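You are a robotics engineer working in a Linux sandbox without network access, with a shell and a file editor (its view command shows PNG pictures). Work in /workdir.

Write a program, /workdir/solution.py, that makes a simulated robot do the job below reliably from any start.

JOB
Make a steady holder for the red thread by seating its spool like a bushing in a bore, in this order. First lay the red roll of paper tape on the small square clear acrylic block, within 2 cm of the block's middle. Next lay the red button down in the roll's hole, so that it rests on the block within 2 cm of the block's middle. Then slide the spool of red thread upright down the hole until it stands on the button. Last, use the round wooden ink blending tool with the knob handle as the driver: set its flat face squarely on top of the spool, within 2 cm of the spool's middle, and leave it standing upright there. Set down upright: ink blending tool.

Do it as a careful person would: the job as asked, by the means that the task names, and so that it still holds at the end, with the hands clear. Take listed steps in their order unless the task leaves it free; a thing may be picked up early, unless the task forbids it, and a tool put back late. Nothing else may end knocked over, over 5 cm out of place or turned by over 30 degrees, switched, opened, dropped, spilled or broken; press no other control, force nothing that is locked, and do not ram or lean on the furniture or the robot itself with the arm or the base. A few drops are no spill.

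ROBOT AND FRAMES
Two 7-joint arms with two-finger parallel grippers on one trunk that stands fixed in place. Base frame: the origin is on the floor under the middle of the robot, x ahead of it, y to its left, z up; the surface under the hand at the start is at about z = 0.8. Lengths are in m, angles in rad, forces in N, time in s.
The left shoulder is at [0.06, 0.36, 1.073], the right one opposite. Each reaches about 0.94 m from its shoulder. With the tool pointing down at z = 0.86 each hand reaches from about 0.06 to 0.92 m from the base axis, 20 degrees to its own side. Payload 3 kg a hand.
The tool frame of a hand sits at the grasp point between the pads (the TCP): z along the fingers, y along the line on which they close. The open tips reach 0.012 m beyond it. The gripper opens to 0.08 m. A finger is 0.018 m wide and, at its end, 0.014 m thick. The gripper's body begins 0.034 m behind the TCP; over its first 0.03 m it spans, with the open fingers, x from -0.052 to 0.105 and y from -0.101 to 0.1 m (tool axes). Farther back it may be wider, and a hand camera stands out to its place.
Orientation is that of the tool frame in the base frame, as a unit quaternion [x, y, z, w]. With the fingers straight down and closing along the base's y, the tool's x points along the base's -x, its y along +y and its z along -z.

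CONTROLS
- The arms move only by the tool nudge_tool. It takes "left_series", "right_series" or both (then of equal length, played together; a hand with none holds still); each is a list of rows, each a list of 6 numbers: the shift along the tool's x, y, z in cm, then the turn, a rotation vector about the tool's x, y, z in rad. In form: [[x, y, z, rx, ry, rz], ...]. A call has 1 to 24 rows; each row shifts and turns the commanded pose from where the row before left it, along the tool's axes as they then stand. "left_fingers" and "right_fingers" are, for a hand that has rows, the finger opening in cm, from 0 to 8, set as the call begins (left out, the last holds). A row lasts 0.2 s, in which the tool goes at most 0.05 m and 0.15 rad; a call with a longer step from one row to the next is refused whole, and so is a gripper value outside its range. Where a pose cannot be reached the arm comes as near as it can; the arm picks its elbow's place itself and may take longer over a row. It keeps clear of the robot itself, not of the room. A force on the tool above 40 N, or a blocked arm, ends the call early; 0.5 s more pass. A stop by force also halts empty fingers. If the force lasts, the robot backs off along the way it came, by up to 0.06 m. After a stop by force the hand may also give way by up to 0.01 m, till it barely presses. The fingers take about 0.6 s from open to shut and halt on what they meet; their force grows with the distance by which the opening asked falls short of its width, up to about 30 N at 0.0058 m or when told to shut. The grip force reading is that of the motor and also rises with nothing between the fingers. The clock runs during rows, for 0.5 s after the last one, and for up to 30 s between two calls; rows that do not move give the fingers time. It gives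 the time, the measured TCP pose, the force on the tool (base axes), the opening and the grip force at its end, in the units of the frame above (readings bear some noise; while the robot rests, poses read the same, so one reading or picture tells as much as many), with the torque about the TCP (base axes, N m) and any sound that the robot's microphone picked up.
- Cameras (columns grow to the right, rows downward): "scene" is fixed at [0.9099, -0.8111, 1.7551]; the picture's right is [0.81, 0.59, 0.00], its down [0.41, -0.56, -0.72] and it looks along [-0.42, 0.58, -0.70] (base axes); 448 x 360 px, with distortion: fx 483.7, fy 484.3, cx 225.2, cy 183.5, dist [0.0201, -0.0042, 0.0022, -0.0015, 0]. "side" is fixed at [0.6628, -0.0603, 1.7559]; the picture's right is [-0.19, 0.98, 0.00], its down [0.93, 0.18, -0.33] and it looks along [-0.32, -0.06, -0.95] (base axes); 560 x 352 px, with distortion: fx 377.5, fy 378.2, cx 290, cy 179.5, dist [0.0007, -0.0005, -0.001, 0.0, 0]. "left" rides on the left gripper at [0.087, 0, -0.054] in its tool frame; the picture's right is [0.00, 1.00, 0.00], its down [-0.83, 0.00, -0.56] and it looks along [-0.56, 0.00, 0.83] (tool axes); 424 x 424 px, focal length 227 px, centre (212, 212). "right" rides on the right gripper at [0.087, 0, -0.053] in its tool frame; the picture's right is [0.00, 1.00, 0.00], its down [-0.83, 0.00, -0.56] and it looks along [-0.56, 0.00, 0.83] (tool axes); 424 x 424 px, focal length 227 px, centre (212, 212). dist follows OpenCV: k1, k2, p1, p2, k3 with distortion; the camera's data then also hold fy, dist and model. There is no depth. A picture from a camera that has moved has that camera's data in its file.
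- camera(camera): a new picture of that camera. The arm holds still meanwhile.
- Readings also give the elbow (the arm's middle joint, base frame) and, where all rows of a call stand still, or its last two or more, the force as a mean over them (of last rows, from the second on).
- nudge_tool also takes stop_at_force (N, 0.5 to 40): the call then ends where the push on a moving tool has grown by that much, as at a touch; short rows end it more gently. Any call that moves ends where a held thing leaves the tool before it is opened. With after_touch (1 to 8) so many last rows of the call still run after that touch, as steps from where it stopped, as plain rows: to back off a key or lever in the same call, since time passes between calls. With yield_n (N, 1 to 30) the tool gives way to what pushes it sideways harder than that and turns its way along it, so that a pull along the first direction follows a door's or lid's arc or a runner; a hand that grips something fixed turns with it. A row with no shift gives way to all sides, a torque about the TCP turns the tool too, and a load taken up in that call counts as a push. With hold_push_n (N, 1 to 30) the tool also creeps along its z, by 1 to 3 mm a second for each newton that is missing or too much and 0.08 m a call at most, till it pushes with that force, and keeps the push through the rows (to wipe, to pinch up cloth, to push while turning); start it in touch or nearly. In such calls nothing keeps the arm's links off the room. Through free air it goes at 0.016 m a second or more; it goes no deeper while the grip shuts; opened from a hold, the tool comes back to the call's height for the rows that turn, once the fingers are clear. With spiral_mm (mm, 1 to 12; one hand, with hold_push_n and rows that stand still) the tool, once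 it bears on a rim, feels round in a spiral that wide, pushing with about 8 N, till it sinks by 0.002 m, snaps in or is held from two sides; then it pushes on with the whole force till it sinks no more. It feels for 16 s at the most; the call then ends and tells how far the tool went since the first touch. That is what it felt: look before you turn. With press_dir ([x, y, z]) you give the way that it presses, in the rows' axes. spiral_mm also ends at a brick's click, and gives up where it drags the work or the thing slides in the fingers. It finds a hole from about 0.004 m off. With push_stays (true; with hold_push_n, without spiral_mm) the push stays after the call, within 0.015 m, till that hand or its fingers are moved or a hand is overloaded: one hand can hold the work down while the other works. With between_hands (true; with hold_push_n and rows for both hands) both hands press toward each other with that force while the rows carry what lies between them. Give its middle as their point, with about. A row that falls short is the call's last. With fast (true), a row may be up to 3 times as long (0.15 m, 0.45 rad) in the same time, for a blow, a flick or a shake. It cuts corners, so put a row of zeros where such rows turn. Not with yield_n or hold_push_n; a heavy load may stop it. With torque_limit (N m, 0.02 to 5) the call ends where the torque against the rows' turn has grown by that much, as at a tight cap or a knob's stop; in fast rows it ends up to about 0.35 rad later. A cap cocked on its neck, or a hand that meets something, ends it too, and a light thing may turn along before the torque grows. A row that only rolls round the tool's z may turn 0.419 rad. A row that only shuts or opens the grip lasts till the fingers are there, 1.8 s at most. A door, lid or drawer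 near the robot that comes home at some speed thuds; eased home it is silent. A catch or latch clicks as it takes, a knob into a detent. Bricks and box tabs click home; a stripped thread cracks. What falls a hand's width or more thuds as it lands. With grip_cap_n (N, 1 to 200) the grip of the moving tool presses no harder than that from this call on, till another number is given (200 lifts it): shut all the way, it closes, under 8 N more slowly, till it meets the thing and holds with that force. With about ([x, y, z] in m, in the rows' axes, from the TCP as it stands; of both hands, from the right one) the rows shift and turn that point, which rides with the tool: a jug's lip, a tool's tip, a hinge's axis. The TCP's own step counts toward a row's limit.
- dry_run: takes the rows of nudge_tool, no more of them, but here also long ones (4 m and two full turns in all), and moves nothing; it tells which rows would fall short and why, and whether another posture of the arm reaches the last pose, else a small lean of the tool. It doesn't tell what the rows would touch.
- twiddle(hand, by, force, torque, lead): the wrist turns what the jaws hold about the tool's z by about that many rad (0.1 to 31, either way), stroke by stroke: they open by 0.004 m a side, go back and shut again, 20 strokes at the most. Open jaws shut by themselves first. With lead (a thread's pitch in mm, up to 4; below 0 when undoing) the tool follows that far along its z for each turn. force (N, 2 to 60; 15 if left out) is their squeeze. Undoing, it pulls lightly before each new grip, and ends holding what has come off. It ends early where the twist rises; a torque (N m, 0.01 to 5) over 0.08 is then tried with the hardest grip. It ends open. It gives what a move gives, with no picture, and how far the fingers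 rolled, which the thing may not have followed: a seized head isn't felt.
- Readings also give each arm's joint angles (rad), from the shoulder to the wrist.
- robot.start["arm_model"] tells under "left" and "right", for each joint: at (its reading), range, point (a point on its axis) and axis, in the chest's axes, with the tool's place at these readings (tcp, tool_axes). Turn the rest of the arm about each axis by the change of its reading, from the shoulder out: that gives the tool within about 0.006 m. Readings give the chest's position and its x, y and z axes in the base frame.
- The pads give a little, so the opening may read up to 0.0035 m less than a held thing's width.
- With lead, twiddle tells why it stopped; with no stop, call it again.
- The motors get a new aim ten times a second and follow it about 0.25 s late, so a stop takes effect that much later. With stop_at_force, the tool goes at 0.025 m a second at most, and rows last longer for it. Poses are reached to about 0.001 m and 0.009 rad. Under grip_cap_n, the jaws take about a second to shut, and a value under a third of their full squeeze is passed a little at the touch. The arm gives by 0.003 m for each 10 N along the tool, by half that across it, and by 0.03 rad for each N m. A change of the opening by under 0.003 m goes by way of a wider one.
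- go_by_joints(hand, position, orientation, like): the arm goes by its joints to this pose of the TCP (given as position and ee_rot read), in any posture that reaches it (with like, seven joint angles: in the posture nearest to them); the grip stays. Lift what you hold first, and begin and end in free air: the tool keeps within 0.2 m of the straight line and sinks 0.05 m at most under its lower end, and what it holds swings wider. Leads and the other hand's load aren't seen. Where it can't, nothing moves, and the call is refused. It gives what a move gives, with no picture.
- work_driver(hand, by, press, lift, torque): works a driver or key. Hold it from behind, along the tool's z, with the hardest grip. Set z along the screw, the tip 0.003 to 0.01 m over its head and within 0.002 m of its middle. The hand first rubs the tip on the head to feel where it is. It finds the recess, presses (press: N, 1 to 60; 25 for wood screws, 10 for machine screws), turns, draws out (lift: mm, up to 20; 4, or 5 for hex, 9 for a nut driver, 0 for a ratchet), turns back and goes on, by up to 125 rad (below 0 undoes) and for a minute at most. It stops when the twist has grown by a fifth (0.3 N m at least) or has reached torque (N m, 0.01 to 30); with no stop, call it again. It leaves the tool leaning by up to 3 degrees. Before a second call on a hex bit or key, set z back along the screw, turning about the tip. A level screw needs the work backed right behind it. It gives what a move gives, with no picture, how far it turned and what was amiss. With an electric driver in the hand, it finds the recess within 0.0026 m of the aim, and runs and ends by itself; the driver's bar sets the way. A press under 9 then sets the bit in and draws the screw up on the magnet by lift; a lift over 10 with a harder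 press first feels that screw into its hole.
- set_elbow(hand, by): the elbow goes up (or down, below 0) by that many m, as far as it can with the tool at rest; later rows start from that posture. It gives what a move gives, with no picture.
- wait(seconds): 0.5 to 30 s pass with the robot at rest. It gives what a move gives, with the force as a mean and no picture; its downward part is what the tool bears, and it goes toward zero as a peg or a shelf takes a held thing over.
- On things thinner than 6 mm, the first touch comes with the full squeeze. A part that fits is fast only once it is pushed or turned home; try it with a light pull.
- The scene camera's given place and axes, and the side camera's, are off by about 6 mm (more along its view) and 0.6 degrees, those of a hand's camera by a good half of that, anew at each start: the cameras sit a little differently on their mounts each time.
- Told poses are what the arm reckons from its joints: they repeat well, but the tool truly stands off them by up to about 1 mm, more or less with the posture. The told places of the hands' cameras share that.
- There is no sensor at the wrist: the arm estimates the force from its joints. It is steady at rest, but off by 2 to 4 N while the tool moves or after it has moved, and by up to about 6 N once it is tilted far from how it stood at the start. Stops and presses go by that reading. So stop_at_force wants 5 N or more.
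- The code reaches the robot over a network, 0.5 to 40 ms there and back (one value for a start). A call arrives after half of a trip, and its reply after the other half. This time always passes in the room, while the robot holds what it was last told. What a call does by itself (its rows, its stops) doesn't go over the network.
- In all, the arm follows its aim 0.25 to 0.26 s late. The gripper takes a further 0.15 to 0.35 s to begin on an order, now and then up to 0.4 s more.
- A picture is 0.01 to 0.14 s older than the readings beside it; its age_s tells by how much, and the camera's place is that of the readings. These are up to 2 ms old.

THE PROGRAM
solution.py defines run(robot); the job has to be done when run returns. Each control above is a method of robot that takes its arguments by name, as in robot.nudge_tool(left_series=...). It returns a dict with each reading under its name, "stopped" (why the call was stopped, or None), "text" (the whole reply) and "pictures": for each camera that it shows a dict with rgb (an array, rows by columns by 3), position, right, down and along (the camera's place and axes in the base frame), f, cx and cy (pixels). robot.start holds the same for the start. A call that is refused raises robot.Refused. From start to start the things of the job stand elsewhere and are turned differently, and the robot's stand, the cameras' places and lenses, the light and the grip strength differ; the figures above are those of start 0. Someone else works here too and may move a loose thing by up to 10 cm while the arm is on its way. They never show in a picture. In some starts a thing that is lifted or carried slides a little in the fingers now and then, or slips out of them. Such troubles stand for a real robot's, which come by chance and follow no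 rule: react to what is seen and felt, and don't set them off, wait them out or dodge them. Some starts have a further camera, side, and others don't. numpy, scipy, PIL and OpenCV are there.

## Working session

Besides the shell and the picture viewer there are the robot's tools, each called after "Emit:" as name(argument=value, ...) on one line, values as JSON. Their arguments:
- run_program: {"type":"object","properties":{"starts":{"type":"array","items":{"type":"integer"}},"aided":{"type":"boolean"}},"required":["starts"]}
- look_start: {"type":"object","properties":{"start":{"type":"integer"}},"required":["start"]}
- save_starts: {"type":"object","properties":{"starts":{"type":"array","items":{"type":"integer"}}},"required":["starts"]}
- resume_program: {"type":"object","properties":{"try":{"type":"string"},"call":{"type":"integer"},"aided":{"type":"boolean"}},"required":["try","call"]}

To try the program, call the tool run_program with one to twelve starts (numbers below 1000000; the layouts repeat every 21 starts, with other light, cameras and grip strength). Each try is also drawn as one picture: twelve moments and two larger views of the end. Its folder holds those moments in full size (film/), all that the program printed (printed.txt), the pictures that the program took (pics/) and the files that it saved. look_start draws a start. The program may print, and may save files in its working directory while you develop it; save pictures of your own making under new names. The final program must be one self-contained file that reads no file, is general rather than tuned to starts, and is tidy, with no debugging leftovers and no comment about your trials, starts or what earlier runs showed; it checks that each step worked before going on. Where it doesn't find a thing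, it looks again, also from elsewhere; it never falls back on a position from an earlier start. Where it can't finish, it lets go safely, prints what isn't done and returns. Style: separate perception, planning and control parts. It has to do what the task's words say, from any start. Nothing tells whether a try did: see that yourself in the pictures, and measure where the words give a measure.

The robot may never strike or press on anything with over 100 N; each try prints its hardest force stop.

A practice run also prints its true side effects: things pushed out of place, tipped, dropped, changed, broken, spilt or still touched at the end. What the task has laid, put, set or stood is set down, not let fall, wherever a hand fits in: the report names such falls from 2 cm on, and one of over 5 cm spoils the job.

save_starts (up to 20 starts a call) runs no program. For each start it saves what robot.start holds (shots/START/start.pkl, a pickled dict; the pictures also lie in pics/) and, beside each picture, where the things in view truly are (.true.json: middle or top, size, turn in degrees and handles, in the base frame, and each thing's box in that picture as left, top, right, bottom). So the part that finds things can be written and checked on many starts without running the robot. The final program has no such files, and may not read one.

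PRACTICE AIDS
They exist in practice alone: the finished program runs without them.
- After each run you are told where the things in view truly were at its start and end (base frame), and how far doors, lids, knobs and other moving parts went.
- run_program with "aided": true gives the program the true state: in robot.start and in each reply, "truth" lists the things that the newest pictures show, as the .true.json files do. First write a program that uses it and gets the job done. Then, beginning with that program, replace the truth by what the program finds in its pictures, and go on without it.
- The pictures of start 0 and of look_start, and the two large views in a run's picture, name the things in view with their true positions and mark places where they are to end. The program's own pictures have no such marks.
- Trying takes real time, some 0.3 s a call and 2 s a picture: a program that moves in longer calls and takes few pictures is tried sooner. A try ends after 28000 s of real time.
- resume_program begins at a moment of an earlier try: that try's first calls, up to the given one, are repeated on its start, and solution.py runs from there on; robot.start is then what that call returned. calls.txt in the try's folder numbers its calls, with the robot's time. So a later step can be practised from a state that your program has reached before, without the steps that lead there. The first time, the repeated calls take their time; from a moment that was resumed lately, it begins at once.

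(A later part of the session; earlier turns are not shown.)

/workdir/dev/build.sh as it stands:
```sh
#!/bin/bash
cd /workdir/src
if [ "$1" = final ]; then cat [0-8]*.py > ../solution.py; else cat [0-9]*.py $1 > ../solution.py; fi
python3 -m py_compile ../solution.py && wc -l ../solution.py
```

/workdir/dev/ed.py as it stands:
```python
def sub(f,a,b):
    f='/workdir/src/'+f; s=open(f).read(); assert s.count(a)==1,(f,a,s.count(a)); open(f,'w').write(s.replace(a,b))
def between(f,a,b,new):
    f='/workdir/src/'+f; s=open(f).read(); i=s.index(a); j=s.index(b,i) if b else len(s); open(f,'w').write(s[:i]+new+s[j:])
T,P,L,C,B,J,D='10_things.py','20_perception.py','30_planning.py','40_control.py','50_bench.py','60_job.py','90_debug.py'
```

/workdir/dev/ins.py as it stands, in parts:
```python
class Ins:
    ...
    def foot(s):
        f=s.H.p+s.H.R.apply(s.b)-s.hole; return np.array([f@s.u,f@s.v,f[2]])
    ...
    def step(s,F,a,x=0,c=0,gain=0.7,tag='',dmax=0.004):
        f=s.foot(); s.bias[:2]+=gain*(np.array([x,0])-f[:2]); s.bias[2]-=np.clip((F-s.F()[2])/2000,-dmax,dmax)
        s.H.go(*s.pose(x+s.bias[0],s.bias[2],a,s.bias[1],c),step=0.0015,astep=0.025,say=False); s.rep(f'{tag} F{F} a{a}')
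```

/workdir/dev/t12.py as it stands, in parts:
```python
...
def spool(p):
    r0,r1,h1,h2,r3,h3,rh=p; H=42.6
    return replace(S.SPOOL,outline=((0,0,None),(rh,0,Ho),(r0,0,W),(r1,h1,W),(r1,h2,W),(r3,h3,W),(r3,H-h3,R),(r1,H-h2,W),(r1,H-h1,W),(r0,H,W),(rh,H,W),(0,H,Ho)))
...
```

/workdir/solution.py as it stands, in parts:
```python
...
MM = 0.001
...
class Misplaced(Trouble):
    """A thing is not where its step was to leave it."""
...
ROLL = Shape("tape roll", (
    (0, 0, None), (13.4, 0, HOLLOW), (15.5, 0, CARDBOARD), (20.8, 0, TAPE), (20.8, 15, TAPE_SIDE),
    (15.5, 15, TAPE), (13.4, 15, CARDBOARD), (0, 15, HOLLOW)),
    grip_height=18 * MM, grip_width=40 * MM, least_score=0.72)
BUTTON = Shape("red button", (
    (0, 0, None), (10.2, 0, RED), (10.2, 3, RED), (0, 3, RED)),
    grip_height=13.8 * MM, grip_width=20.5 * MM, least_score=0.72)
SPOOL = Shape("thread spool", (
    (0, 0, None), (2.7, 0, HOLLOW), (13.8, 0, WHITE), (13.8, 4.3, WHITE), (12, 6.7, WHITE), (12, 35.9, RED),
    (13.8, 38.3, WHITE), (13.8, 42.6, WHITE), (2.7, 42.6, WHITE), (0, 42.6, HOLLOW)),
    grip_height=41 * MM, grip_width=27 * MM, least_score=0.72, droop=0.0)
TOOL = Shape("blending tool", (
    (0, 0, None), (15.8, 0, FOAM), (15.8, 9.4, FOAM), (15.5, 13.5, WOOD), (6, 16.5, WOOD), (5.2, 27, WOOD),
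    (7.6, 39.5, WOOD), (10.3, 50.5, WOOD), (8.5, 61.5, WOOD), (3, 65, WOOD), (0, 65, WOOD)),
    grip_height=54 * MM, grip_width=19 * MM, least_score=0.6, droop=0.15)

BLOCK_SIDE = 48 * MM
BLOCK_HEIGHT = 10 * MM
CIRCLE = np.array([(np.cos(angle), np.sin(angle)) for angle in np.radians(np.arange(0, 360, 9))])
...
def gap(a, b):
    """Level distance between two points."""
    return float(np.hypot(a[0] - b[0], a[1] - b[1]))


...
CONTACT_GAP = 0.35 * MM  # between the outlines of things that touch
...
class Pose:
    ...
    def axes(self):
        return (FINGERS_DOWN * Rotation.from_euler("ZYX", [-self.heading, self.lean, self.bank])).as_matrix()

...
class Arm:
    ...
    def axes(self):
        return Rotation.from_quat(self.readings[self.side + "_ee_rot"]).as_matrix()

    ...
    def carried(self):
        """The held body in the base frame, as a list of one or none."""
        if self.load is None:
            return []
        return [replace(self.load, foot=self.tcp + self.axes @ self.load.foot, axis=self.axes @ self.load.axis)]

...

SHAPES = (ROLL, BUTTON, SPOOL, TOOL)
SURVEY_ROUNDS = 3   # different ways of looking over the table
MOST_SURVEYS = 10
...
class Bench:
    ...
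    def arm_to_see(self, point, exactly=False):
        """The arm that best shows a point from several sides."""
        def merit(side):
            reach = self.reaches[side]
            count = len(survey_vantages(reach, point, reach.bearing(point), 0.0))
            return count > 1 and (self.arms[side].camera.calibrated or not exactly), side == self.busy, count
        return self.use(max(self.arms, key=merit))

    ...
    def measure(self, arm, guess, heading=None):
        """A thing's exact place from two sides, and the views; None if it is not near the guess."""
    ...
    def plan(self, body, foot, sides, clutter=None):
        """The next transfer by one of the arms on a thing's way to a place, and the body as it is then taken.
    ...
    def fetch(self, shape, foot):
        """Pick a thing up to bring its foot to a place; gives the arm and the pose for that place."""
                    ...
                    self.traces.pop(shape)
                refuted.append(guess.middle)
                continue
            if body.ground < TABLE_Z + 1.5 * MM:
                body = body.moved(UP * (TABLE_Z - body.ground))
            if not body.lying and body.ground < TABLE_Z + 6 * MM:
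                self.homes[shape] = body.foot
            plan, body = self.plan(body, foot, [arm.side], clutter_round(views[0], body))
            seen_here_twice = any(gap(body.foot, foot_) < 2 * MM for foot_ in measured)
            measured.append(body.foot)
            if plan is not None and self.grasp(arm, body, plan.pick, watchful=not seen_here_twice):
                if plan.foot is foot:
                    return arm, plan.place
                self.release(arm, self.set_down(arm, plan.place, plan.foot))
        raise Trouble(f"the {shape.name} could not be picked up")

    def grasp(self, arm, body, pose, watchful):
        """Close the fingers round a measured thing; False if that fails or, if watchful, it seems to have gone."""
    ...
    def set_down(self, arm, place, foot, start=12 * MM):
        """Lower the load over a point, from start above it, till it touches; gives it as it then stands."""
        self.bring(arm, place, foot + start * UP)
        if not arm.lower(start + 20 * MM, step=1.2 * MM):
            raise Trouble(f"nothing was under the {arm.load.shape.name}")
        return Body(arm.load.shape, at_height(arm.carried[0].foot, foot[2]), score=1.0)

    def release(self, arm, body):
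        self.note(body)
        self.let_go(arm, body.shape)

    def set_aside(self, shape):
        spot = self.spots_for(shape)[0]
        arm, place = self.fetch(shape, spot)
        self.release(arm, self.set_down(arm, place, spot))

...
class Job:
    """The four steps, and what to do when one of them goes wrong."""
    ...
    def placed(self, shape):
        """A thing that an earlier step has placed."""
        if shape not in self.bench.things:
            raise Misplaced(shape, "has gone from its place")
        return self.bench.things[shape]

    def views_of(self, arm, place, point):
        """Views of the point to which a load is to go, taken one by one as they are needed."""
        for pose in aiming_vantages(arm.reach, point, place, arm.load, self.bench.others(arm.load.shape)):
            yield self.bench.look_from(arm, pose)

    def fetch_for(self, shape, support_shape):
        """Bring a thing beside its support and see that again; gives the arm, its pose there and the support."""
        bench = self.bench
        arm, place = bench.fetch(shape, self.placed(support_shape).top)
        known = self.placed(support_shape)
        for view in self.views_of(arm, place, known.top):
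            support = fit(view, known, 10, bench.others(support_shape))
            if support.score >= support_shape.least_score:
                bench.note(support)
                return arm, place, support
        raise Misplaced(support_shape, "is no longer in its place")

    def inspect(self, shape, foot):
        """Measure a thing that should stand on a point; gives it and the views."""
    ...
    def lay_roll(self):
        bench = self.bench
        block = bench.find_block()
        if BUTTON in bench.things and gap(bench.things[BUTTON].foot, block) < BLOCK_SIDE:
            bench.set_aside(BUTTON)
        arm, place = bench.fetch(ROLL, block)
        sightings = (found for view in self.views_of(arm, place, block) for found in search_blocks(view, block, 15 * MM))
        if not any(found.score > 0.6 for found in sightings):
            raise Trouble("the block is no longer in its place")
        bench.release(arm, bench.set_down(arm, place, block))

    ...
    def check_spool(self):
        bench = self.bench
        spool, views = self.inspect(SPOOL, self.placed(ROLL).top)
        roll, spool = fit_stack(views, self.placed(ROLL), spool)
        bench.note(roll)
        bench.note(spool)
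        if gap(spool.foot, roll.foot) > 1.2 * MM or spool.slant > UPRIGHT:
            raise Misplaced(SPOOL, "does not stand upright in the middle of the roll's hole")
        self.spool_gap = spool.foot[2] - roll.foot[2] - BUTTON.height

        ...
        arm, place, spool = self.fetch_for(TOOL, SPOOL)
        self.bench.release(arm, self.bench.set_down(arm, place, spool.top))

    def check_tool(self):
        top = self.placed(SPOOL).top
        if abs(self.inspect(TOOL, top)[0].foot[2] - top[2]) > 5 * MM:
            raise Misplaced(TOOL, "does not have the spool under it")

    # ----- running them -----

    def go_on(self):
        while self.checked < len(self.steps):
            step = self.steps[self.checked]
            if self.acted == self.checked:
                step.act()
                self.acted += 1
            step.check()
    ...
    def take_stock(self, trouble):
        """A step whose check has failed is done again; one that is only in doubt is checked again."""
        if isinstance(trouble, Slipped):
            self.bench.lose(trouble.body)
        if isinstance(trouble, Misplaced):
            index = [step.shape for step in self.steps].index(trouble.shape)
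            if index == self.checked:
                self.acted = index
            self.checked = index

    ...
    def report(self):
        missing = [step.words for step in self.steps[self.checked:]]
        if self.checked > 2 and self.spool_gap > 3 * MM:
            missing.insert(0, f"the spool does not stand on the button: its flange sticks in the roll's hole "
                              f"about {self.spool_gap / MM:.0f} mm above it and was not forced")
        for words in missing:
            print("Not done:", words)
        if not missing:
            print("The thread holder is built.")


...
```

View /workdir/runs/040_start19/film.png

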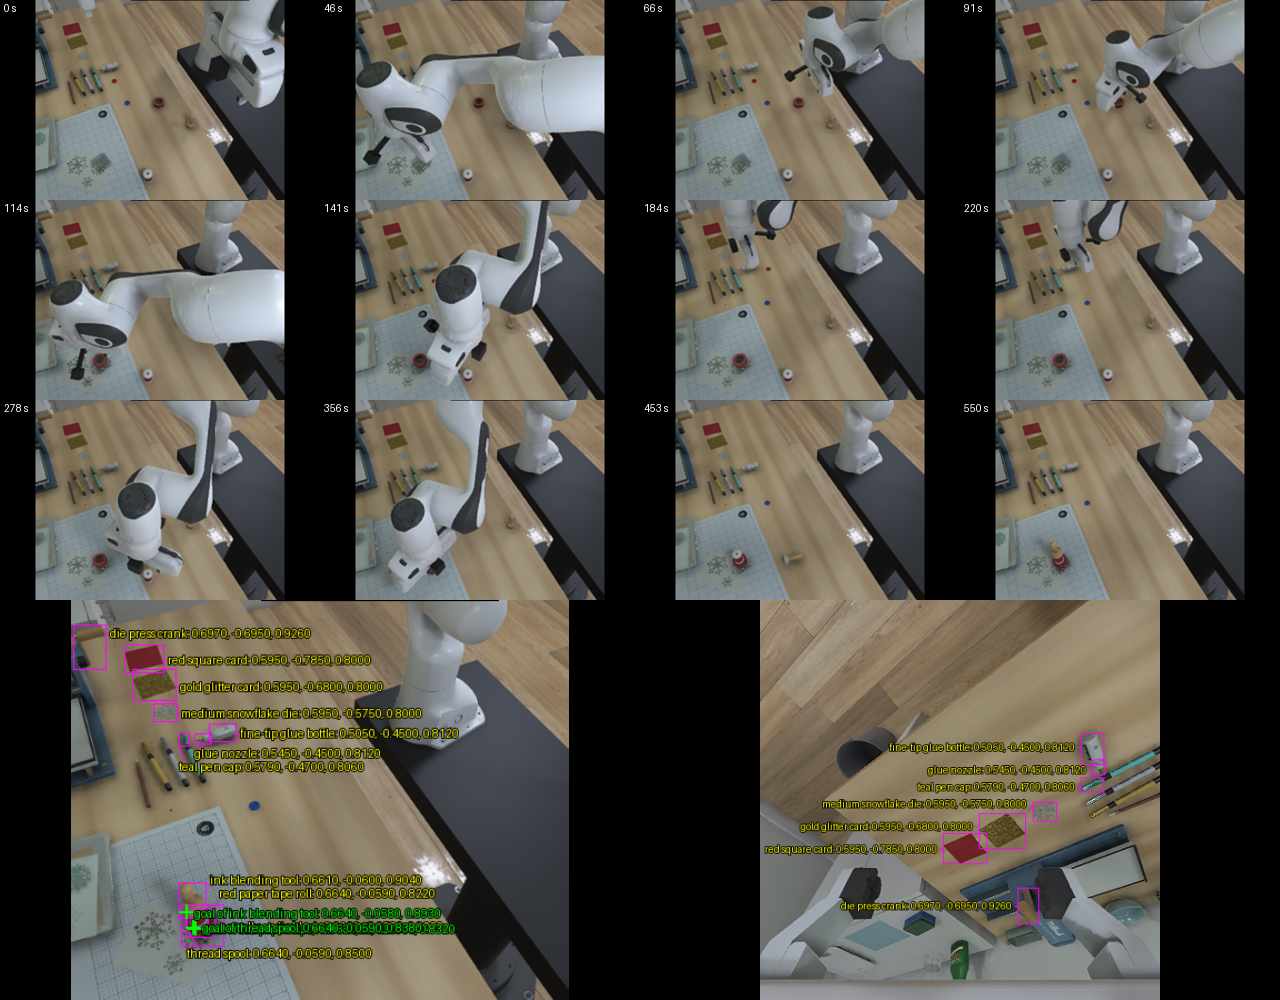

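```bash
cd /workdir; for i in 010 011 012 013 014 015 019; do echo "== $i: $(grep -o 'a=0\.[0-9]*' runs/${i}_start0/solution.py | tr '\n' ' ')"; grep "##" runs/${i}_start0/printed.txt | cut -c1-120 | head -22; done; ls dev/*.py | tr '\n' ' '; grep -n "class Ins" -A28 runs/015_start0/solution.py | cut -c1-220
```

```text
== 010: 
== 011: a=0.52 
## tilt s,t,h [ 0.4 -1.2 12.2] tilt 29.7 F [-0.1 -1.2  0. ] T [0.06, -0.14, 0.04]  [('roll', [0.661, -0.058, 0.822], 0),
## h0.005 s,t,h [ 0.3 -0.4  4.5] tilt 29.7 F [ 0.2 -0.9  0.8] T [-0.06, -0.09, 0.19]  [('roll', [0.66, -0.058, 0.822], 0
## h0.003 s,t,h [ 0.1 -0.4  2.5] tilt 29.7 F [ 1.  -1.7  0.8] T [-0.07, -0.08, 0.08]  [('roll', [0.66, -0.059, 0.822], 0
## h0.001 s,t,h [-0.1 -0.2  1.9] tilt 29.8 F [ 0.7 -1.3  3.4] T [-0.05, -0.05, 0.11]  [('roll', [0.659, -0.059, 0.822], 
## h-0.001 s,t,h [-0.1 -0.3  1.7] tilt 29.9 F [ 1.1 -0.5  7.5] T [-0.02, -0.06, 0.14]  [('roll', [0.659, -0.059, 0.821],
## h-0.003 s,t,h [-0.5 -0.7  1.3] tilt 30.1 F [ 2.  -0.3 11. ] T [0.03, -0.1, 0.11]  [('roll', [0.66, -0.058, 0.821], 0)
## h-0.005 s,t,h [-0.9 -1.   0.9] tilt 30.2 F [ 2.2  0.1 12. ] T [0.01, -0.12, 0.09]  [('roll', [0.66, -0.058, 0.821], 1
## h-0.007 s,t,h [-1.4 -1.2  0.7] tilt 30.4 F [ 1.8  0.5 15.1] T [0.07, -0.2, 0.11]  [('roll', [0.66, -0.058, 0.821], 1)
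## a0.42 s,t,h [-1.5 -1.4  0.2] tilt 24.6 F [ 1.2 -0.8 14.9] T [0.02, -0.23, -0.08]  [('roll', [0.66, -0.057, 0.821], 1)
## a0.32 s,t,h [-1.9 -1.7  0. ] tilt 19.0 F [ 2.2  0.3 17.7] T [0.19, -0.26, 0.05]  [('roll', [0.66, -0.057, 0.821], 1),
## a0.24 s,t,h [-2.1 -1.5 -0.5] tilt 14.5 F [ 4.1 -1.2 21.2] T [0.06, -0.06, 0.0]  [('roll', [0.661, -0.057, 0.821], 1),
## a0.16 s,t,h [-2.5 -1.7 -0.7] tilt 9.7 F [ 4.7  0.5 24.1] T [-0.1, -0.12, -0.02]  [('roll', [0.661, -0.057, 0.821], 0)
## a0.08 s,t,h [-3.3 -1.7 -0.6] tilt 5.4 F [ 4.4 -0.6 26.8] T [-0.03, -0.05, -0.04]  [('roll', [0.661, -0.057, 0.821], 0
## a0 s,t,h [-3.7 -2.1 -0.5] tilt 0.6 F [ 4.6 -0.3 28.5] T [-0.12, -0.04, 0.06]  [('roll', [0.662, -0.056, 0.821], 1), (
== 012: a=0.52 
## in s,t,h [0.1 0.1 2.2] tilt 29.7 F [ 0.7 -1.7  1. ] T [0.09 0.1 ]  [('roll', [0.66, -0.059, 0.822], 0), ('block', [0.
##  F8 a0.52 s,t,h [-1.1 -0.5  1.7] tilt 29.9 F [ 2.  -1.1  6.5] T [0.1  0.11]  [('roll', [0.66, -0.059, 0.822], 0), ('b
##  F16 a0.52 s,t,h [-1.1 -0.9  1. ] tilt 30.3 F [ 1.3  0.1 12.8] T [0.02 0.16]  [('roll', [0.66, -0.058, 0.821], 1), ('
##  F24 a0.52 s,t,h [-1.3 -0.8  0.6] tilt 30.6 F [ 0.9 -0.7 18.1] T [-0.07  0.17]  [('roll', [0.66, -0.058, 0.821], 1), 
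##  F28 a0.52 s,t,h [-0.9 -0.3 -0.4] tilt 30.8 F [ 4.2 -0.6 24.1] T [-0.03  0.21]  [('roll', [0.66, -0.058, 0.821], 1), 
##  F30 a0.52 s,t,h [ 0.4 -0.6 -2.5] tilt 30.9 F [ 5.9 -0.8 24.3] T [-0.06  0.19]  [('roll', [0.661, -0.058, 0.821], 0),
##  F30 a0.52 s,t,h [ 0.6 -0.2 -5.4] tilt 30.9 F [ 8.2 -1.2 25.8] T [-0.1   0.25]  [('roll', [0.662, -0.058, 0.821], 0),
##  F30 a0.52 s,t,h [-0.2 -0.5 -8.1] tilt 30.9 F [ 7.2 -1.6 24.3] T [-0.05  0.33]  [('roll', [0.664, -0.057, 0.821], 0),
##  F30 a0.52 s,t,h [ -1.1  -0.3 -12.4] tilt 31.0 F [ 6.8 -2.6 22.9] T [0.02 0.3 ]  [('roll', [0.667, -0.056, 0.821], 0)
##  F30 a0.45 s,t,h [ -1.6  -0.3 -13.7] tilt 27.2 F [ 6.5 -1.9 23.2] T [-0.03  0.45]  [('roll', [0.669, -0.056, 0.821], 
##  F30 a0.38 s,t,h [ -0.9  -0.1 -14.8] tilt 23.2 F [11.6  0.2 34.4] T [ 0.18 -0.03]  [('roll', [0.67, -0.056, 0.821], 0
##  F30 a0.31 s,t,h [ -0.3   0.1 -15.7] tilt 18.8 F [ 7.2 -2.3 23.6] T [0.08 0.31]  [('roll', [0.67, -0.056, 0.821], 0),
##  F30 a0.24 s,t,h [ -0.8   0.  -16.3] tilt 15.0 F [ 8.2 -1.9 27.2] T [0.1  0.32]  [('roll', [0.672, -0.055, 0.821], 0)
##  F30 a0.18 s,t,h [ -1.4   0.3 -17. ] tilt 11.4 F [10.4 -0.8 30.2] T [-0.01  0.42]  [('roll', [0.674, -0.055, 0.821], 
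##  F30 a0.12 s,t,h [ -0.3   0.3 -17.2] tilt 7.9 F [ 8.5 -0.2 29.4] T [0.05 0.38]  [('roll', [0.675, -0.055, 0.821], 0),
##  F30 a0.06 s,t,h [ -0.2   0.1 -17.6] tilt 4.5 F [ 9.9 -0.6 31.9] T [0.08 0.22]  [('roll', [0.676, -0.054, 0.821], 0),
##  F30 a0 s,t,h [ -1.3   0.3 -17.7] tilt 1.4 F [ 7.5 -2.  29.8] T [0.18 0.32]  [('roll', [0.678, -0.054, 0.821], 0), ('
##  F30 a0 s,t,h [ -1.5   0.2 -17.8] tilt 1.6 F [ 4.1 -1.9 28.6] T [0.16 0.33]  [('roll', [0.678, -0.053, 0.821], 0), ('
== 013: a=0.26 
## in s,t,h [-0.3 -0.3  1.2] tilt 14.6 F [ 0.7 -1.5  0.8] T [0.18 0.13]  [('roll', [0.66, -0.058, 0.822], 0), ('block', 
##  F6 a0.26 s,t,h [-0.6 -0.5  0.8] tilt 14.7 F [ 1.2 -1.1  4. ] T [0.16 0.1 ]  [('roll', [0.66, -0.058, 0.822], 0), ('b
##  F12 a0.26 s,t,h [-0.4 -0.5  0.5] tilt 14.9 F [ 1.  -0.9  9.2] T [0.14 0.09]  [('roll', [0.66, -0.058, 0.821], 1), ('
##  F16 a0.2 s,t,h [-0.8 -0.5 -0. ] tilt 12.0 F [ 2.5 -1.3 15. ] T [0.13 0.01]  [('roll', [0.66, -0.058, 0.821], 1), ('b
##  F20 a0.14 s,t,h [-1.1 -0.3 -0.2] tilt 8.6 F [ 2.7 -1.6 20.8] T [0.05 0.02]  [('roll', [0.66, -0.058, 0.821], 1), ('b
##  F24 a0.08 s,t,h [-1.4 -0.2 -0.3] tilt 5.3 F [ 1.7 -1.5 21.4] T [0.18 0.15]  [('roll', [0.661, -0.058, 0.821], 0), ('
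##  F26 a0.03 s,t,h [-1.1 -0.1 -0.4] tilt 2.9 F [ 0.4 -2.  23.3] T [0.24 0.16]  [('roll', [0.661, -0.058, 0.821], 0), ('
##  F26 a0 s,t,h [-1.  -0.1 -0.4] tilt 1.1 F [ 1.8 -1.7 27. ] T [0.21 0.15]  [('roll', [0.661, -0.058, 0.821], 0), ('blo
##  F26 a0 s,t,h [-0.2  0.3 -1. ] tilt 1.2 F [-0.6 -2.7 24.8] T [0.21 0.11]  [('roll', [0.661, -0.059, 0.821], 0), ('blo
##  F12 a0 s,t,h [ 1.1  0.8 -0.8] tilt 0.9 F [-4.  -3.5 14.2] T [0.12 0.1 ]  [('roll', [0.66, -0.059, 0.821], 1), ('bloc
##  F3 a0 s,t,h [ 2.9  1.1 -0.4] tilt 0.1 F [-0.9 -2.   4.5] T [ 0.02 -0.1 ]  [('roll', [0.66, -0.06, 0.822], 1), ('bloc
## over s,t,h [0.2 0.  1. ] tilt -0.1 F [-1.  -1.6  0.7] T [ 0.08 -0.08]  [('roll', [0.66, -0.06, 0.822], 0), ('block', 
##  F8 a0 s,t,h [-0.4 -0.   0.3] tilt 0.1 F [-0.1 -1.7  6.5] T [ 0.19 -0.08]  [('roll', [0.66, -0.06, 0.822], 0), ('bloc
##  F16 a0 s,t,h [-0.4 -0.2  0.1] tilt 0.3 F [ 0.1 -1.  13. ] T [ 0.19 -0.05]  [('roll', [0.66, -0.06, 0.821], 0), ('blo
##  F24 a0 s,t,h [-0.7 -0.2 -0.1] tilt 0.5 F [ 1.8 -1.2 20.4] T [ 0.16 -0.07]  [('roll', [0.66, -0.059, 0.821], 0), ('bl
##  F32 a0 s,t,h [-1.  -0.4 -0.2] tilt 0.5 F [ 2.6  0.2 24.9] T [ 0.19 -0.12]  [('roll', [0.661, -0.059, 0.821], 0), ('b
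##  F35 a0 s,t,h [-1.2 -0.1 -0.4] tilt 0.6 F [ 3.3 -1.  31.3] T [ 0.3  -0.16]  [('roll', [0.661, -0.059, 0.821], 0), ('b
## stroke 0.006 s,t,h [-2.3 -0.6  0.3] tilt 0.6 F [-0.5 -2.2  4.7] T [ 0.19 -0.08] stopped in row 1 (right hand): the fo
##  F16 a0 s,t,h [-1.1 -0.  -0.2] tilt 0.7 F [-3.1 -0.7 11.1] T [0.07 0.13]  [('roll', [0.661, -0.059, 0.821], 1), ('blo
##  F28 a0 s,t,h [-1.2 -0.  -0.2] tilt 0.9 F [-1.   0.  23.6] T [ 0.1  -0.04]  [('roll', [0.661, -0.059, 0.821], 1), ('b
##  F34 a0 s,t,h [-1.3 -0.2 -0.3] tilt 1.0 F [-0.2  0.5 31.8] T [ 0.11 -0.12]  [('roll', [0.661, -0.059, 0.821], 1), ('b
## stroke 0.012 s,t,h [-3.1  0.3  0.2] tilt 1.2 F [ 1.  -0.9  8.2] T [0.15 0.05] stopped in row 1 (right hand): the forc
== 014: a=0.47 
## in s,t,h [0.1 0.8 5.6] tilt 27.0 F [-1.8 -0.1  6.9] T [-0.04 -0.2 ]  [('roll', [0.661, -0.058, 0.822], 1), ('block', 
##  F8 a0.47 s,t,h [-1.1 -0.4  1.5] tilt 27.0 F [-1.1  1.7  3.3] T [-0.01 -0.16]  [('roll', [0.661, -0.06, 0.822], 0), (
##  F14 a0.47 s,t,h [-0.5  0.2  1.1] tilt 27.1 F [-1.3 -0.7 10.3] T [-0.   -0.08]  [('roll', [0.662, -0.06, 0.822], 0), 
##  F20 a0.47 s,t,h [-0.   0.   0.4] tilt 27.3 F [-2.7 -0.1 15.6] T [-0.13  0.06]  [('roll', [0.662, -0.06, 0.821], 1), 
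##  F24 a0.47 s,t,h [ 0.2  0.9 -0.5] tilt 27.3 F [-1.9 -1.6 21.2] T [-0.23  0.08]  [('roll', [0.663, -0.06, 0.821], 1), 
##  F28 a0.47 s,t,h [ 0.6  1.5 -1.3] tilt 27.4 F [-2.7 -0.6 26.1] T [-0.24  0.11]  [('roll', [0.663, -0.06, 0.821], 1), 
##  F30 a0.47 s,t,h [ 0.7  1.6 -1.6] tilt 27.4 F [-2.3  3.7 27.8] T [-0.28  0.08]  [('roll', [0.663, -0.06, 0.821], 1), 
##  F33 a0.47 s,t,h [ 0.9  1.9 -2.2] tilt 27.4 F [-1.3  5.1 32.8] T [-0.22  0.09]  [('roll', [0.663, -0.06, 0.821], 1), 
##  F33 a0.47 s,t,h [ 1.   1.3 -2.2] tilt 27.4 F [-1.5  8.2 30.6] T [-0.21  0.15]  [('roll', [0.662, -0.06, 0.821], 2), 
##  F32 a0.4 s,t,h [ 0.6  0.3 -2.4] tilt 23.4 F [ 1.6  6.3 30.3] T [-0.09  0.34]  [('roll', [0.662, -0.061, 0.821], 2), 
##  F32 a0.33 s,t,h [ 0.7 -0.1 -2.2] tilt 19.2 F [ 1.1  3.7 32. ] T [-0.09  0.25]  [('roll', [0.661, -0.061, 0.821], 1),
##  F32 a0.26 s,t,h [ 0.3 -0.1 -2.1] tilt 15.4 F [ 2.8  2.3 32.5] T [-0.1   0.17]  [('roll', [0.661, -0.061, 0.821], 1),
##  F32 a0.2 s,t,h [ 0.1 -0.2 -2.1] tilt 11.6 F [ 3.2  2.6 31.3] T [-0.03  0.25]  [('roll', [0.661, -0.06, 0.821], 1), (
##  F32 a0.14 s,t,h [-0.5 -0.5 -2.3] tilt 8.1 F [ 3.7  0.8 31.5] T [0.16 0.27]  [('roll', [0.66, -0.06, 0.821], 1), ('bl
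##  F32 a0.08 s,t,h [-0.3 -0.2 -2.5] tilt 4.5 F [ 2.2 -2.1 30.7] T [0.1  0.29]  [('roll', [0.66, -0.06, 0.821], 1), ('bl
##  F32 a0.03 s,t,h [-0.5 -0.1 -2.6] tilt 2.2 F [ 2.6 -1.9 34.3] T [0.   0.29]  [('roll', [0.661, -0.06, 0.821], 1), ('b
##  F32 a0 s,t,h [-0.6 -0.1 -2.4] tilt 0.6 F [ 1.9  1.6 30.3] T [0.12 0.22]  [('roll', [0.66, -0.059, 0.821], 1), ('bloc
##  F32 a0 s,t,h [-0.6  0.  -2.4] tilt 0.1 F [ 2.1 -1.4 32.5] T [0.04 0.28]  [('roll', [0.661, -0.059, 0.821], 1), ('blo
== 015: a=0.47 
## in s,t,h [0.1 0.8 5.6] tilt 27.0 F [-1.8 -0.1  6.9] T [-0.04 -0.2 ]  [('roll', [0.661, -0.058, 0.822], 1), ('block', 
##  F8 a0.47 s,t,h [-1.1 -0.4  1.4] tilt 27.0 F [-1.   1.6  3.5] T [-0.   -0.15]  [('roll', [0.661, -0.06, 0.822], 0), (
##  F14 a0.47 s,t,h [-0.4  0.2  1.1] tilt 27.1 F [-0.9 -0.6 10.1] T [-0.01 -0.05]  [('roll', [0.662, -0.06, 0.822], 0), 
##  F20 a0.47 s,t,h [0.  0.8 0.3] tilt 27.2 F [-1.3 -1.  16.4] T [-0.11  0.05]  [('roll', [0.663, -0.06, 0.821], 1), ('b
##  F26 a0.47 s,t,h [ 0.2  1.1 -0.4] tilt 27.3 F [-2.2  0.3 20.6] T [-0.19  0.11]  [('roll', [0.663, -0.06, 0.821], 1), 
##  F28 a0.47 s,t,h [ 0.5  1.4 -1. ] tilt 27.4 F [-1.6  1.6 25.7] T [-0.2   0.13]  [('roll', [0.663, -0.06, 0.821], 1), 
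## c0.06 F28 a0.47 s,t,h [ 1.   2.1 -1.6] tilt 27.5 F [-0.7  5.4 28.3] T [-0.34  0.13]  [('roll', [0.663, -0.06, 0.821],
## c0.12 F28 a0.47 s,t,h [ 1.5  0.2 -1.1] tilt 27.4 F [-0.7  8.9 27.6] T [-0.34  0.2 ]  [('roll', [0.661, -0.062, 0.821]
## c0.0 F28 a0.47 s,t,h [ 1.  -0.5 -2.1] tilt 27.4 F [ 0.3  2.8 23.8] T [-0.    0.36]  [('roll', [0.661, -0.062, 0.821],
## c-0.06 F28 a0.47 s,t,h [ 0.8 -0.7 -2.4] tilt 27.4 F [ 1.8 -0.7 28. ] T [-0.01  0.16]  [('roll', [0.661, -0.062, 0.821
## c-0.12 F28 a0.47 s,t,h [ 0.6 -1.  -2.7] tilt 27.3 F [ 2.8 -3.6 27.1] T [-0.04  0.17]  [('roll', [0.661, -0.061, 0.821
## c0 F28 a0.47 s,t,h [-0.6  0.9 -3.3] tilt 27.3 F [ 2.2  2.5 29.1] T [-0.07  0.23]  [('roll', [0.661, -0.061, 0.821], 1
## c0.06 F28 a0.47 s,t,h [-0.6  1.  -2.9] tilt 27.3 F [ 0.4  5.8 26.7] T [-0.29  0.37]  [('roll', [0.66, -0.061, 0.821],
## c0.12 F28 a0.47 s,t,h [-0.8  0.7 -2.9] tilt 27.1 F [-0.9  7.8 28.7] T [-0.36  0.28]  [('roll', [0.659, -0.062, 0.821]
## c0.0 F28 a0.47 s,t,h [-0.5 -0.9 -3.8] tilt 27.3 F [-0.6  3.  26.2] T [-0.08  0.23]  [('roll', [0.659, -0.062, 0.821],
## c-0.06 F28 a0.47 s,t,h [-0.5 -1.3 -4. ] tilt 27.4 F [ 0.  -0.7 27. ] T [0.02 0.28]  [('roll', [0.659, -0.062, 0.821],
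## c-0.12 F28 a0.47 s,t,h [-0.4 -0.9 -4.4] tilt 27.7 F [-0.8 -3.5 28.3] T [-0.15  0.25]  [('roll', [0.66, -0.062, 0.821]
## c0 F28 a0.47 s,t,h [-0.6  0.8 -4.3] tilt 27.5 F [-3.6  4.1 26.7] T [-0.26  0.26]  [('roll', [0.66, -0.062, 0.821], 1)
## c0.06 F28 a0.47 s,t,h [-0.2  1.2 -4.4] tilt 27.6 F [-3.6  6.9 28.7] T [-0.2   0.27]  [('roll', [0.66, -0.062, 0.821],
## c0.12 F28 a0.47 s,t,h [ 0.2  0.6 -4.3] tilt 27.3 F [-3.2  8.6 27.7] T [-0.28  0.39]  [('roll', [0.659, -0.063, 0.821]
## c0.0 F28 a0.47 s,t,h [ 0.3 -0.6 -5.1] tilt 27.4 F [-1.9  3.2 26.7] T [-0.07  0.19]  [('roll', [0.659, -0.064, 0.821],
## c-0.06 F28 a0.47 s,t,h [ 0.2 -1.3 -5.5] tilt 27.1 F [-0.1 -0.1 26.4] T [-0.05  0.26]  [('roll', [0.659, -0.064, 0.821
== 019: a=0.2 
## k10 F6 a0.2 s,t,h [ 0.3 -0.8  2.7] tilt 11.3 F [-0.3 -1.4  4.5] T [0.12 0.08]  [('roll', [0.661, -0.058, 0.822], 2), 
## k10 F8 a0.1 s,t,h [-0.3 -0.1  1.5] tilt 5.9 F [ 1.3 -2.5  6.7] T [0.22 0.1 ]  [('roll', [0.662, -0.058, 0.822], 1), (
## k10 F8 a0.03 s,t,h [0.3 0.2 0.5] tilt 1.7 F [-0.9 -1.9  6.4] T [0.13 0.02]  [('roll', [0.661, -0.058, 0.822], 2), ('b
## k10 F8 a0 s,t,h [-0.1  0.6  0.1] tilt -0.1 F [ 1.2 -0.4  8.2] T [ 0.05 -0.08]  [('roll', [0.662, -0.058, 0.822], 1), 
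## k10 F16 a0 s,t,h [-0.6  0.5 -0.1] tilt 0.0 F [ 0.   0.7 13.5] T [ 0.03 -0.1 ]  [('roll', [0.662, -0.058, 0.821], 1), 
## k10 F26 a0 s,t,h [-1.5  0.3 -0.6] tilt 0.0 F [ 2.2  0.4 18.9] T [ 0.09 -0.17]  [('roll', [0.662, -0.058, 0.821], 1), 
## k10 F30 a0 s,t,h [-1.7  0.1 -0.7] tilt 0.2 F [-0.1  1.5 25.3] T [ 0.15 -0.16]  [('roll', [0.662, -0.058, 0.821], 1), 
##  F15 a0 s,t,h [-0.6  0.  -0.5] tilt 0.5 F [-5.3 -0.4 16.7] T [ 0.1 -0.1]  [('roll', [0.661, -0.058, 0.821], 2), ('blo
##  F3 a0 s,t,h [ 2.7 -0.2 -0.1] tilt 0.1 F [-3.3 -0.8  5.1] T [ 0.03 -0.13]  [('roll', [0.658, -0.059, 0.822], 2), ('bl
##  F0 a0 s,t,h [ 2.2 -0.3 -0.2] tilt -0.2 F [-1.4 -0.9  1.3] T [ 0.03 -0.09]  [('roll', [0.658, -0.059, 0.822], 1), ('b
## up s,t,h [ 2.1 -0.2  6.6] tilt -0.1 F [-1.4 -1.3 -0.7] T [ 0.08 -0.12]  [('roll', [0.659, -0.059, 0.822], 0), ('block
## k7 F6 a0.2 s,t,h [ 0.5 -0.6  2.4] tilt 11.1 F [ 0.1 -1.5  6.2] T [-0.01 -0.22]  [('roll', [0.659, -0.059, 0.822], 1),
## k7 F8 a0.1 s,t,h [0.1 0.4 1. ] tilt 5.6 F [-0.5 -1.3  4.5] T [ 0.08 -0.1 ]  [('roll', [0.659, -0.06, 0.822], 2), ('bl
## k7 F8 a0.03 s,t,h [-0.2  0.3  0. ] tilt 1.7 F [ 1.2 -0.2  6.5] T [0.09 0.01]  [('roll', [0.66, -0.059, 0.821], 1), ('
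## k7 F8 a0 s,t,h [-0.7  0.3 -0.2] tilt 0.0 F [ 1.  -1.1  8.8] T [ 0.07 -0.09]  [('roll', [0.66, -0.059, 0.821], 1), ('b
## k7 F16 a0 s,t,h [-0.8  0.3 -0.4] tilt 0.1 F [ 0.7 -0.1 13.2] T [ 0.11 -0.09]  [('roll', [0.66, -0.059, 0.821], 1), ('
## k7 F26 a0 s,t,h [-0.8  0.2 -0.5] tilt 0.2 F [ 0.5 -0.2 19.9] T [ 0.14 -0.14]  [('roll', [0.66, -0.059, 0.821], 1), ('
## k7 F30 a0 s,t,h [-1.1  0.1 -0.7] tilt 0.4 F [-0.1 -0.6 24.5] T [ 0.14 -0.16]  [('roll', [0.66, -0.059, 0.821], 1), ('
##  F15 a0 s,t,h [-0.9  0.1 -0.6] tilt 0.4 F [-2.4 -0.7 17.4] T [ 0.11 -0.09]  [('roll', [0.66, -0.059, 0.821], 2), ('bl
##  F3 a0 s,t,h [ 2.4 -0.3 -0.3] tilt 0.1 F [-3.1 -0.8  5.8] T [ 0.04 -0.08]  [('roll', [0.657, -0.06, 0.822], 2), ('blo
##  F0 a0 s,t,h [ 1.5 -0.5  0. ] tilt -0.2 F [-1.1 -0.9  1.2] T [ 0.11 -0.06]  [('roll', [0.657, -0.059, 0.822], 1), ('b
## up s,t,h [ 1.2 -0.5  5.4] tilt -0.1 F [-1.5 -0.9 -0.2] T [ 0.09 -0.14]  [('roll', [0.657, -0.059, 0.822], 0), ('block
dev/base.py dev/cam.py dev/collect.py dev/crop.py dev/data.py dev/e1.py dev/e10.py dev/e11.py dev/e12.py dev/e13.py dev/e14.py dev/e15.py dev/e16.py dev/e17.py dev/e18.py dev/e19.py dev/e2.py dev/e20.py dev/e21.py dev/e22.py dev/e23.py dev/e24.py dev/e3.py dev/e4.py dev/e5.py dev/e6.py dev/e7.py dev/e8.py dev/e9.py dev/ed.py dev/ins.py dev/lib.py dev/mont.py dev/sheet.py dev/showlog.py dev/solution_v3.py dev/sp.py dev/t1.py dev/t10.py dev/t11.py dev/t12.py dev/t13.py dev/t14.py dev/t15.py dev/t16.py dev/t17.py dev/t18.py dev/t2.py dev/t20.py dev/t21.py dev/t22.py dev/t23.py dev/t3.py dev/t4.py dev/t5.py dev/t6.py dev/t7.py dev/t8.py dev/t9.py dev/tile.py 49:class Ins:
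50-    def __init__(s,H,b,hole,sign=1,axis='y'):
51-        s.H=H; s.b=np.array(b); s.hole=np.array(hole); s.R0=H.R
52-        u=s.R0.apply([sign,0,0] if axis=='y' else [0,sign,0]); u[2]=0; s.u=u/np.linalg.norm(u); s.v=np.cross([0,0,1],s.u); s.bias=np.zeros(3)
53-    def pose(s,x,h,a,t=0,c=0):
54-        Rn=Rot.from_rotvec(s.v*a+s.u*c)*s.R0
55-        return s.hole+s.u*x+s.v*t+[0,0,h]-Rn.apply(s.b),Rn
56-    def foot(s):
57-        f=s.H.p+s.H.R.apply(s.b)-s.hole; return np.array([f@s.u,f@s.v,f[2]])
58-    def F(s): return np.array([np.dot(W.last[s.H.side+'_contact_force'],a) for a in (s.u,s.v,[0,0,1])])
59-    def rep(s,tag):
60-        S=['spool','roll','block']
61-        print('##',tag,'s,t,h',(s.foot()*1000).round(1),'tilt',round(np.degrees((s.H.R*s.R0.inv()).as_rotvec()@s.v),1),'F',s.F().round(1),'T',np.round([np.dot(W.last[s.H.side+'_ft_torque'],a) for a in (s.u,s.v)],2),(W
62-    def step(s,F,a,x=0,c=0,gain=0.7,tag='',dmax=0.004):
63-        f=s.foot(); s.bias[:2]+=gain*(np.array([x,0])-f[:2]); s.bias[2]-=np.clip((F-s.F()[2])/2000,-dmax,dmax)
64-        s.H.go(*s.pose(x+s.bias[0],s.bias[2],a,s.bias[1],c),step=0.0015,astep=0.025,say=False); s.rep(f'{tag} F{F} a{a}')
65-def run(robot):
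66-    R=A(robot,'right'); b=np.array([0,0,0.0296]); foot=R.p+R.R.apply(b)
67-    R.go(R.p+[0,0,0.008],down(0.3+0.26),say=False)
68-    I=Ins(R,b,[foot[0],foot[1],0.829],sign=-1,axis='x'); a=0.47
69-    R.go(*I.pose(0,0.012,0),step=0.005,say=False)
70-    R.go(*I.pose(0,0.012,a),step=0.005,astep=0.06,say=False)
71-    R.go(*I.pose(0,0.002,a),step=0.001,say=False); I.bias[2]=0.002; I.rep('in')
72-    for F in (8,14,20,26,28): I.step(F,a,0)
73-    R.pic('deep')
74-    for k in range(3):
75-        for c in (0.06,0.12,0.0,-0.06,-0.12,0):
76-            I.step(28,a,0,c,tag=f'c{c}')
77-            if abs(c)>0.1: R.pic(f'c{c}')
```

```bash
cd /workdir/dev; python3 - <<'E'
from ed import *
sub(J,'''        bench = self.bench
        arm, place = bench.fetch(shape, self.placed(support_shape).top)
''','''        bench = self.bench
        self.make_room(shape)
        arm, place = bench.fetch(shape, self.placed(support_shape).top)
''')
sub(J,'''    def views_of(self''','''    def make_room(self, shape):
        """Set aside what belongs above a thing but is already on or beside the block."""
        bench = self.bench
        for later in reversed(SHAPES[SHAPES.index(shape) + 1:]):
            if later in bench.things and gap(bench.things[later].foot, bench.block) < BLOCK_SIDE:
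                bench.set_aside(later)

    def views_of(self''')
sub(J,'''        if BUTTON in bench.things and gap(bench.things[BUTTON].foot, block) < BLOCK_SIDE:
            bench.set_aside(BUTTON)
''','''        self.make_room(ROLL)
''')
between(J,"    def check_tool(self):","    # ----- running them",'''    def check_tool(self):
        top = self.placed(SPOOL).top
        try:
            tool = self.inspect(TOOL, top)[0]
        except Misplaced:
            self.check_spool()  # it may have tipped under the tool
            raise
        if abs(tool.foot[2] - top[2]) > 5 * MM:
            raise Misplaced(TOOL, "does not have the spool under it")

''')
sub(J,"index = [step.shape for step in self.steps].index(trouble.shape)","index = SHAPES.index(trouble.shape)")
sub(B,"SHAPES = (ROLL, BUTTON, SPOOL, TOOL)\n","")
sub(T,"BLOCK_SIDE = 48 * MM\n","SHAPES = (ROLL, BUTTON, SPOOL, TOOL)  # as they are stacked\nBLOCK_SIDE = 48 * MM\n")
sub(J,'''f"the spool does not stand on the button: its flange sticks in the roll's hole "
                              f"about {self.spool_gap / MM:.0f} mm above it and was not forced")''',
'''f"the spool does not stand on the button: it stopped in the roll's hole "
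                              f"about {self.spool_gap / MM:.0f} mm above it and was not forced")''')
sub(J,"self.spool_gap = spool.foot[2] - roll.foot[2] - BUTTON.height","self.spool_gap = spool.foot[2] - roll.foot[2] - BUTTON.height - 2 * CONTACT_GAP")
sub(B,'''            seen_here_twice = any(gap(body.foot, foot_) < 2 * MM for foot_ in measured)
            measured.append(body.foot)
            if plan is not None and self.grasp(arm, body, plan.pick, watchful=not seen_here_twice):''','''            new_place = all(gap(body.foot, point) > 2 * MM for point in measured)
            measured.append(body.foot)
            if plan is not None and self.grasp(arm, body, plan.pick, watchful=new_place):''')
E
./build.sh
cat >> ../solution.py <<'E'
# fault injection
_seat = Job.seat_spool; _chk = Job.check_spool; _N = [0, 0]
def seat(s):
    _N[0] += 1
    if _N[0] > 1: return _seat(s)
    arm, place, roll = s.fetch_for(SPOOL, ROLL)
    s.bench.set_down(arm, place, roll.top + 1.15 * MM * place.axes[:, 1]); s.bench.release(arm, arm.carried[0])
def chk(s):
    _N[1] += 1
    if _N[1] > 1: return _chk(s)
    s.bench.measure(s.bench.arm_to_see(s.placed(ROLL).top, exactly=True), s.placed(SPOOL)); s.spool_gap = 0.011
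Job.seat_spool = seat; Job.check_spool = chk
E
```

```text
1735 ../solution.py
```

Emit:
run_program(starts=[20,14], aided=true)

```text
start 20: the program ran to its end; ended at 499 s after 231 calls; force stops 0; side effects: spool red tipped; picture: runs/041_start20/film.png
truly, at the start (base frame, m): red paper tape roll middle [0.523, 0.022, 0.807], turned 57.0 degrees; small acrylic block middle [0.662, -0.058, 0.809], turned -75.0 degrees; button middle [0.334, -0.269, 0.802], turned -61.0 degrees; thread spool middle [0.466, 0.257, 0.821], turned -55.0 degrees; ink blending tool middle [0.375, 0.042, 0.832], turned 149.0 degrees; large acrylic block middle [0.605, 0.225, 0.806], turned -82.0 degrees; white background card middle [0.62, 0.35, 0.8], turned -94.0 degrees; cream note card middle [0.705, 0.225, 0.8], turned -87.0 degrees; button middle [0.505, -0.25, 0.802], turned -90.0 degrees; noel stamp middle [0.785, 0.32, 0.813], turned -100.0 degrees; blue ink pad lid middle [0.805, 0.225, 0.812], turned -95.0 degrees; blue ink pad middle [0.805, 0.225, 0.807], turned -95.0 degrees; art brush middle [0.565, 0.57, 0.805], turned -88.0 degrees; teal sparkle pen middle [0.577, -0.415, 0.806], turned 92.0 degrees; medium silver snowflake middle [0.677, -0.048, 0.804], turned -88.0 degrees; silver sparkle pen middle [0.614, -0.418, 0.806], turned 95.0 degrees
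truly, at the end (base frame, m): red paper tape roll middle [0.664, -0.061, 0.822], turned -47.0 degrees; small acrylic block middle [0.663, -0.058, 0.809], turned -75.0 degrees; button middle [0.664, -0.06, 0.816], turned -120.0 degrees; thread spool middle [0.664, -0.061, 0.85], turned 141.0 degrees; ink blending tool middle [0.664, -0.061, 0.904], turned -159.0 degrees; fine-tip glue bottle middle [0.505, -0.45, 0.812], turned -90.0 degrees; art brush middle [0.565, 0.57, 0.805], turned -88.0 degrees; glue nozzle middle [0.545, -0.45, 0.812], turned -90.0 degrees; medium snowflake die middle [0.595, -0.575, 0.8], turned -90.0 degrees; gold glitter card middle [0.595, -0.68, 0.8], turned -86.0 degrees; die press crank middle [0.697, -0.695, 0.926], turned to 0.0 degrees (shut 0.0, open 1440.0); teal pen cap middle [0.579, -0.47, 0.806], turned 92.0 degrees; red square card middle [0.595, -0.785, 0.8], turned -93.0 degrees; silver pen cap middle [0.619, -0.474, 0.806], turned 95.0 degrees
truly, parts that move: die press crank turns from 0 (shut) to 1440 (open) degrees: 0 at the start, 0 to 0 on the way, 0 at the end
Trouble: the thread spool does not stand where it was set
Trouble: the thread spool does not stand where it was set
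Not done: the spool does not stand on the button: it stopped in the roll's hole about 11 mm above it and was not forced
cpu 104

start 14: the program ran to its end; ended at 970 s after 517 calls; force stops 0; side effects: spool red tipped; picture: runs/041_start14/film.png
truly, at the start (base frame, m): red paper tape roll middle [0.37, -0.2, 0.807], turned -168.0 degrees; small acrylic block middle [0.612, -0.008, 0.809], turned -75.0 degrees; button middle [0.462, -0.336, 0.802], turned 15.0 degrees; thread spool middle [0.496, 0.062, 0.821], turned 2.0 degrees; ink blending tool middle [0.383, 0.068, 0.832], turned -7.0 degrees; small silver snowflake middle [0.669, 0.033, 0.804], turned -67.0 degrees; medium silver snowflake middle [0.627, 0.003, 0.804], turned -88.0 degrees; white card panel middle [0.668, -0.005, 0.804], turned -129.0 degrees; large acrylic block middle [0.555, 0.275, 0.806], turned -82.0 degrees; grid paper pad middle [0.674, -0.011, 0.802], turned -90.0 degrees; cream note card middle [0.655, 0.275, 0.8], turned -87.0 degrees; large silver snowflake middle [0.684, -0.034, 0.804], turned -33.0 degrees; blue ink pad lid middle [0.755, 0.275, 0.812], turned -95.0 degrees; blue ink pad middle [0.755, 0.275, 0.807], turned -95.0 degrees; fine-tip glue bottle middle [0.455, -0.4, 0.812], turned -90.0 degrees; glue nozzle middle [0.495, -0.4, 0.812], turned -90.0 degrees
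truly, at the end (base frame, m): red paper tape roll middle [0.613, -0.011, 0.822], turned 129.0 degrees; small acrylic block middle [0.613, -0.007, 0.809], turned -75.0 degrees; button middle [0.615, -0.01, 0.816], turned 133.0 degrees; thread spool middle [0.613, -0.011, 0.85], turned 20.0 degrees; ink blending tool middle [0.613, -0.01, 0.904], turned -162.0 degrees; art brush middle [0.515, 0.62, 0.805], turned -88.0 degrees; die press crank middle [0.647, -0.645, 0.926], turned to 0.0 degrees (shut 0.0, open 1440.0); gold glitter card middle [0.545, -0.63, 0.8], turned -86.0 degrees; medium snowflake die middle [0.545, -0.525, 0.8], turned -90.0 degrees; fine-tip glue bottle middle [0.455, -0.4, 0.812], turned -90.0 degrees; red square card middle [0.545, -0.735, 0.8], turned -93.0 degrees; glue nozzle middle [0.495, -0.4, 0.812], turned -90.0 degrees; teal pen cap middle [0.529, -0.42, 0.806], turned 92.0 degrees; powdered gift tag middle [0.6, 0.7, 0.8], turned -96.0 degrees; silver pen cap middle [0.569, -0.424, 0.806], turned 95.0 degrees
truly, parts that move: third advent drawer slides from 0 (shut) to 92 (open) mm: 0 at the start, 0 to 0 on the way, 0 at the end; star punch button slides from 0 (shut) to 8 (open) mm: -0 at the start, -0 to -0 on the way, -0 at the end; die press crank turns from 0 (shut) to 1440 (open) degrees: 0 at the start, 0 to 0 on the way, 0 at the end
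Trouble: the thread spool does not stand where it was set
Trouble: the thread spool does not stand upright in the middle of the roll's hole
Trouble: the thread spool could not be picked up
Not done: the spool does not stand on the button: it stopped in the roll's hole about 12 mm above it and was not forced
cpu 121
```

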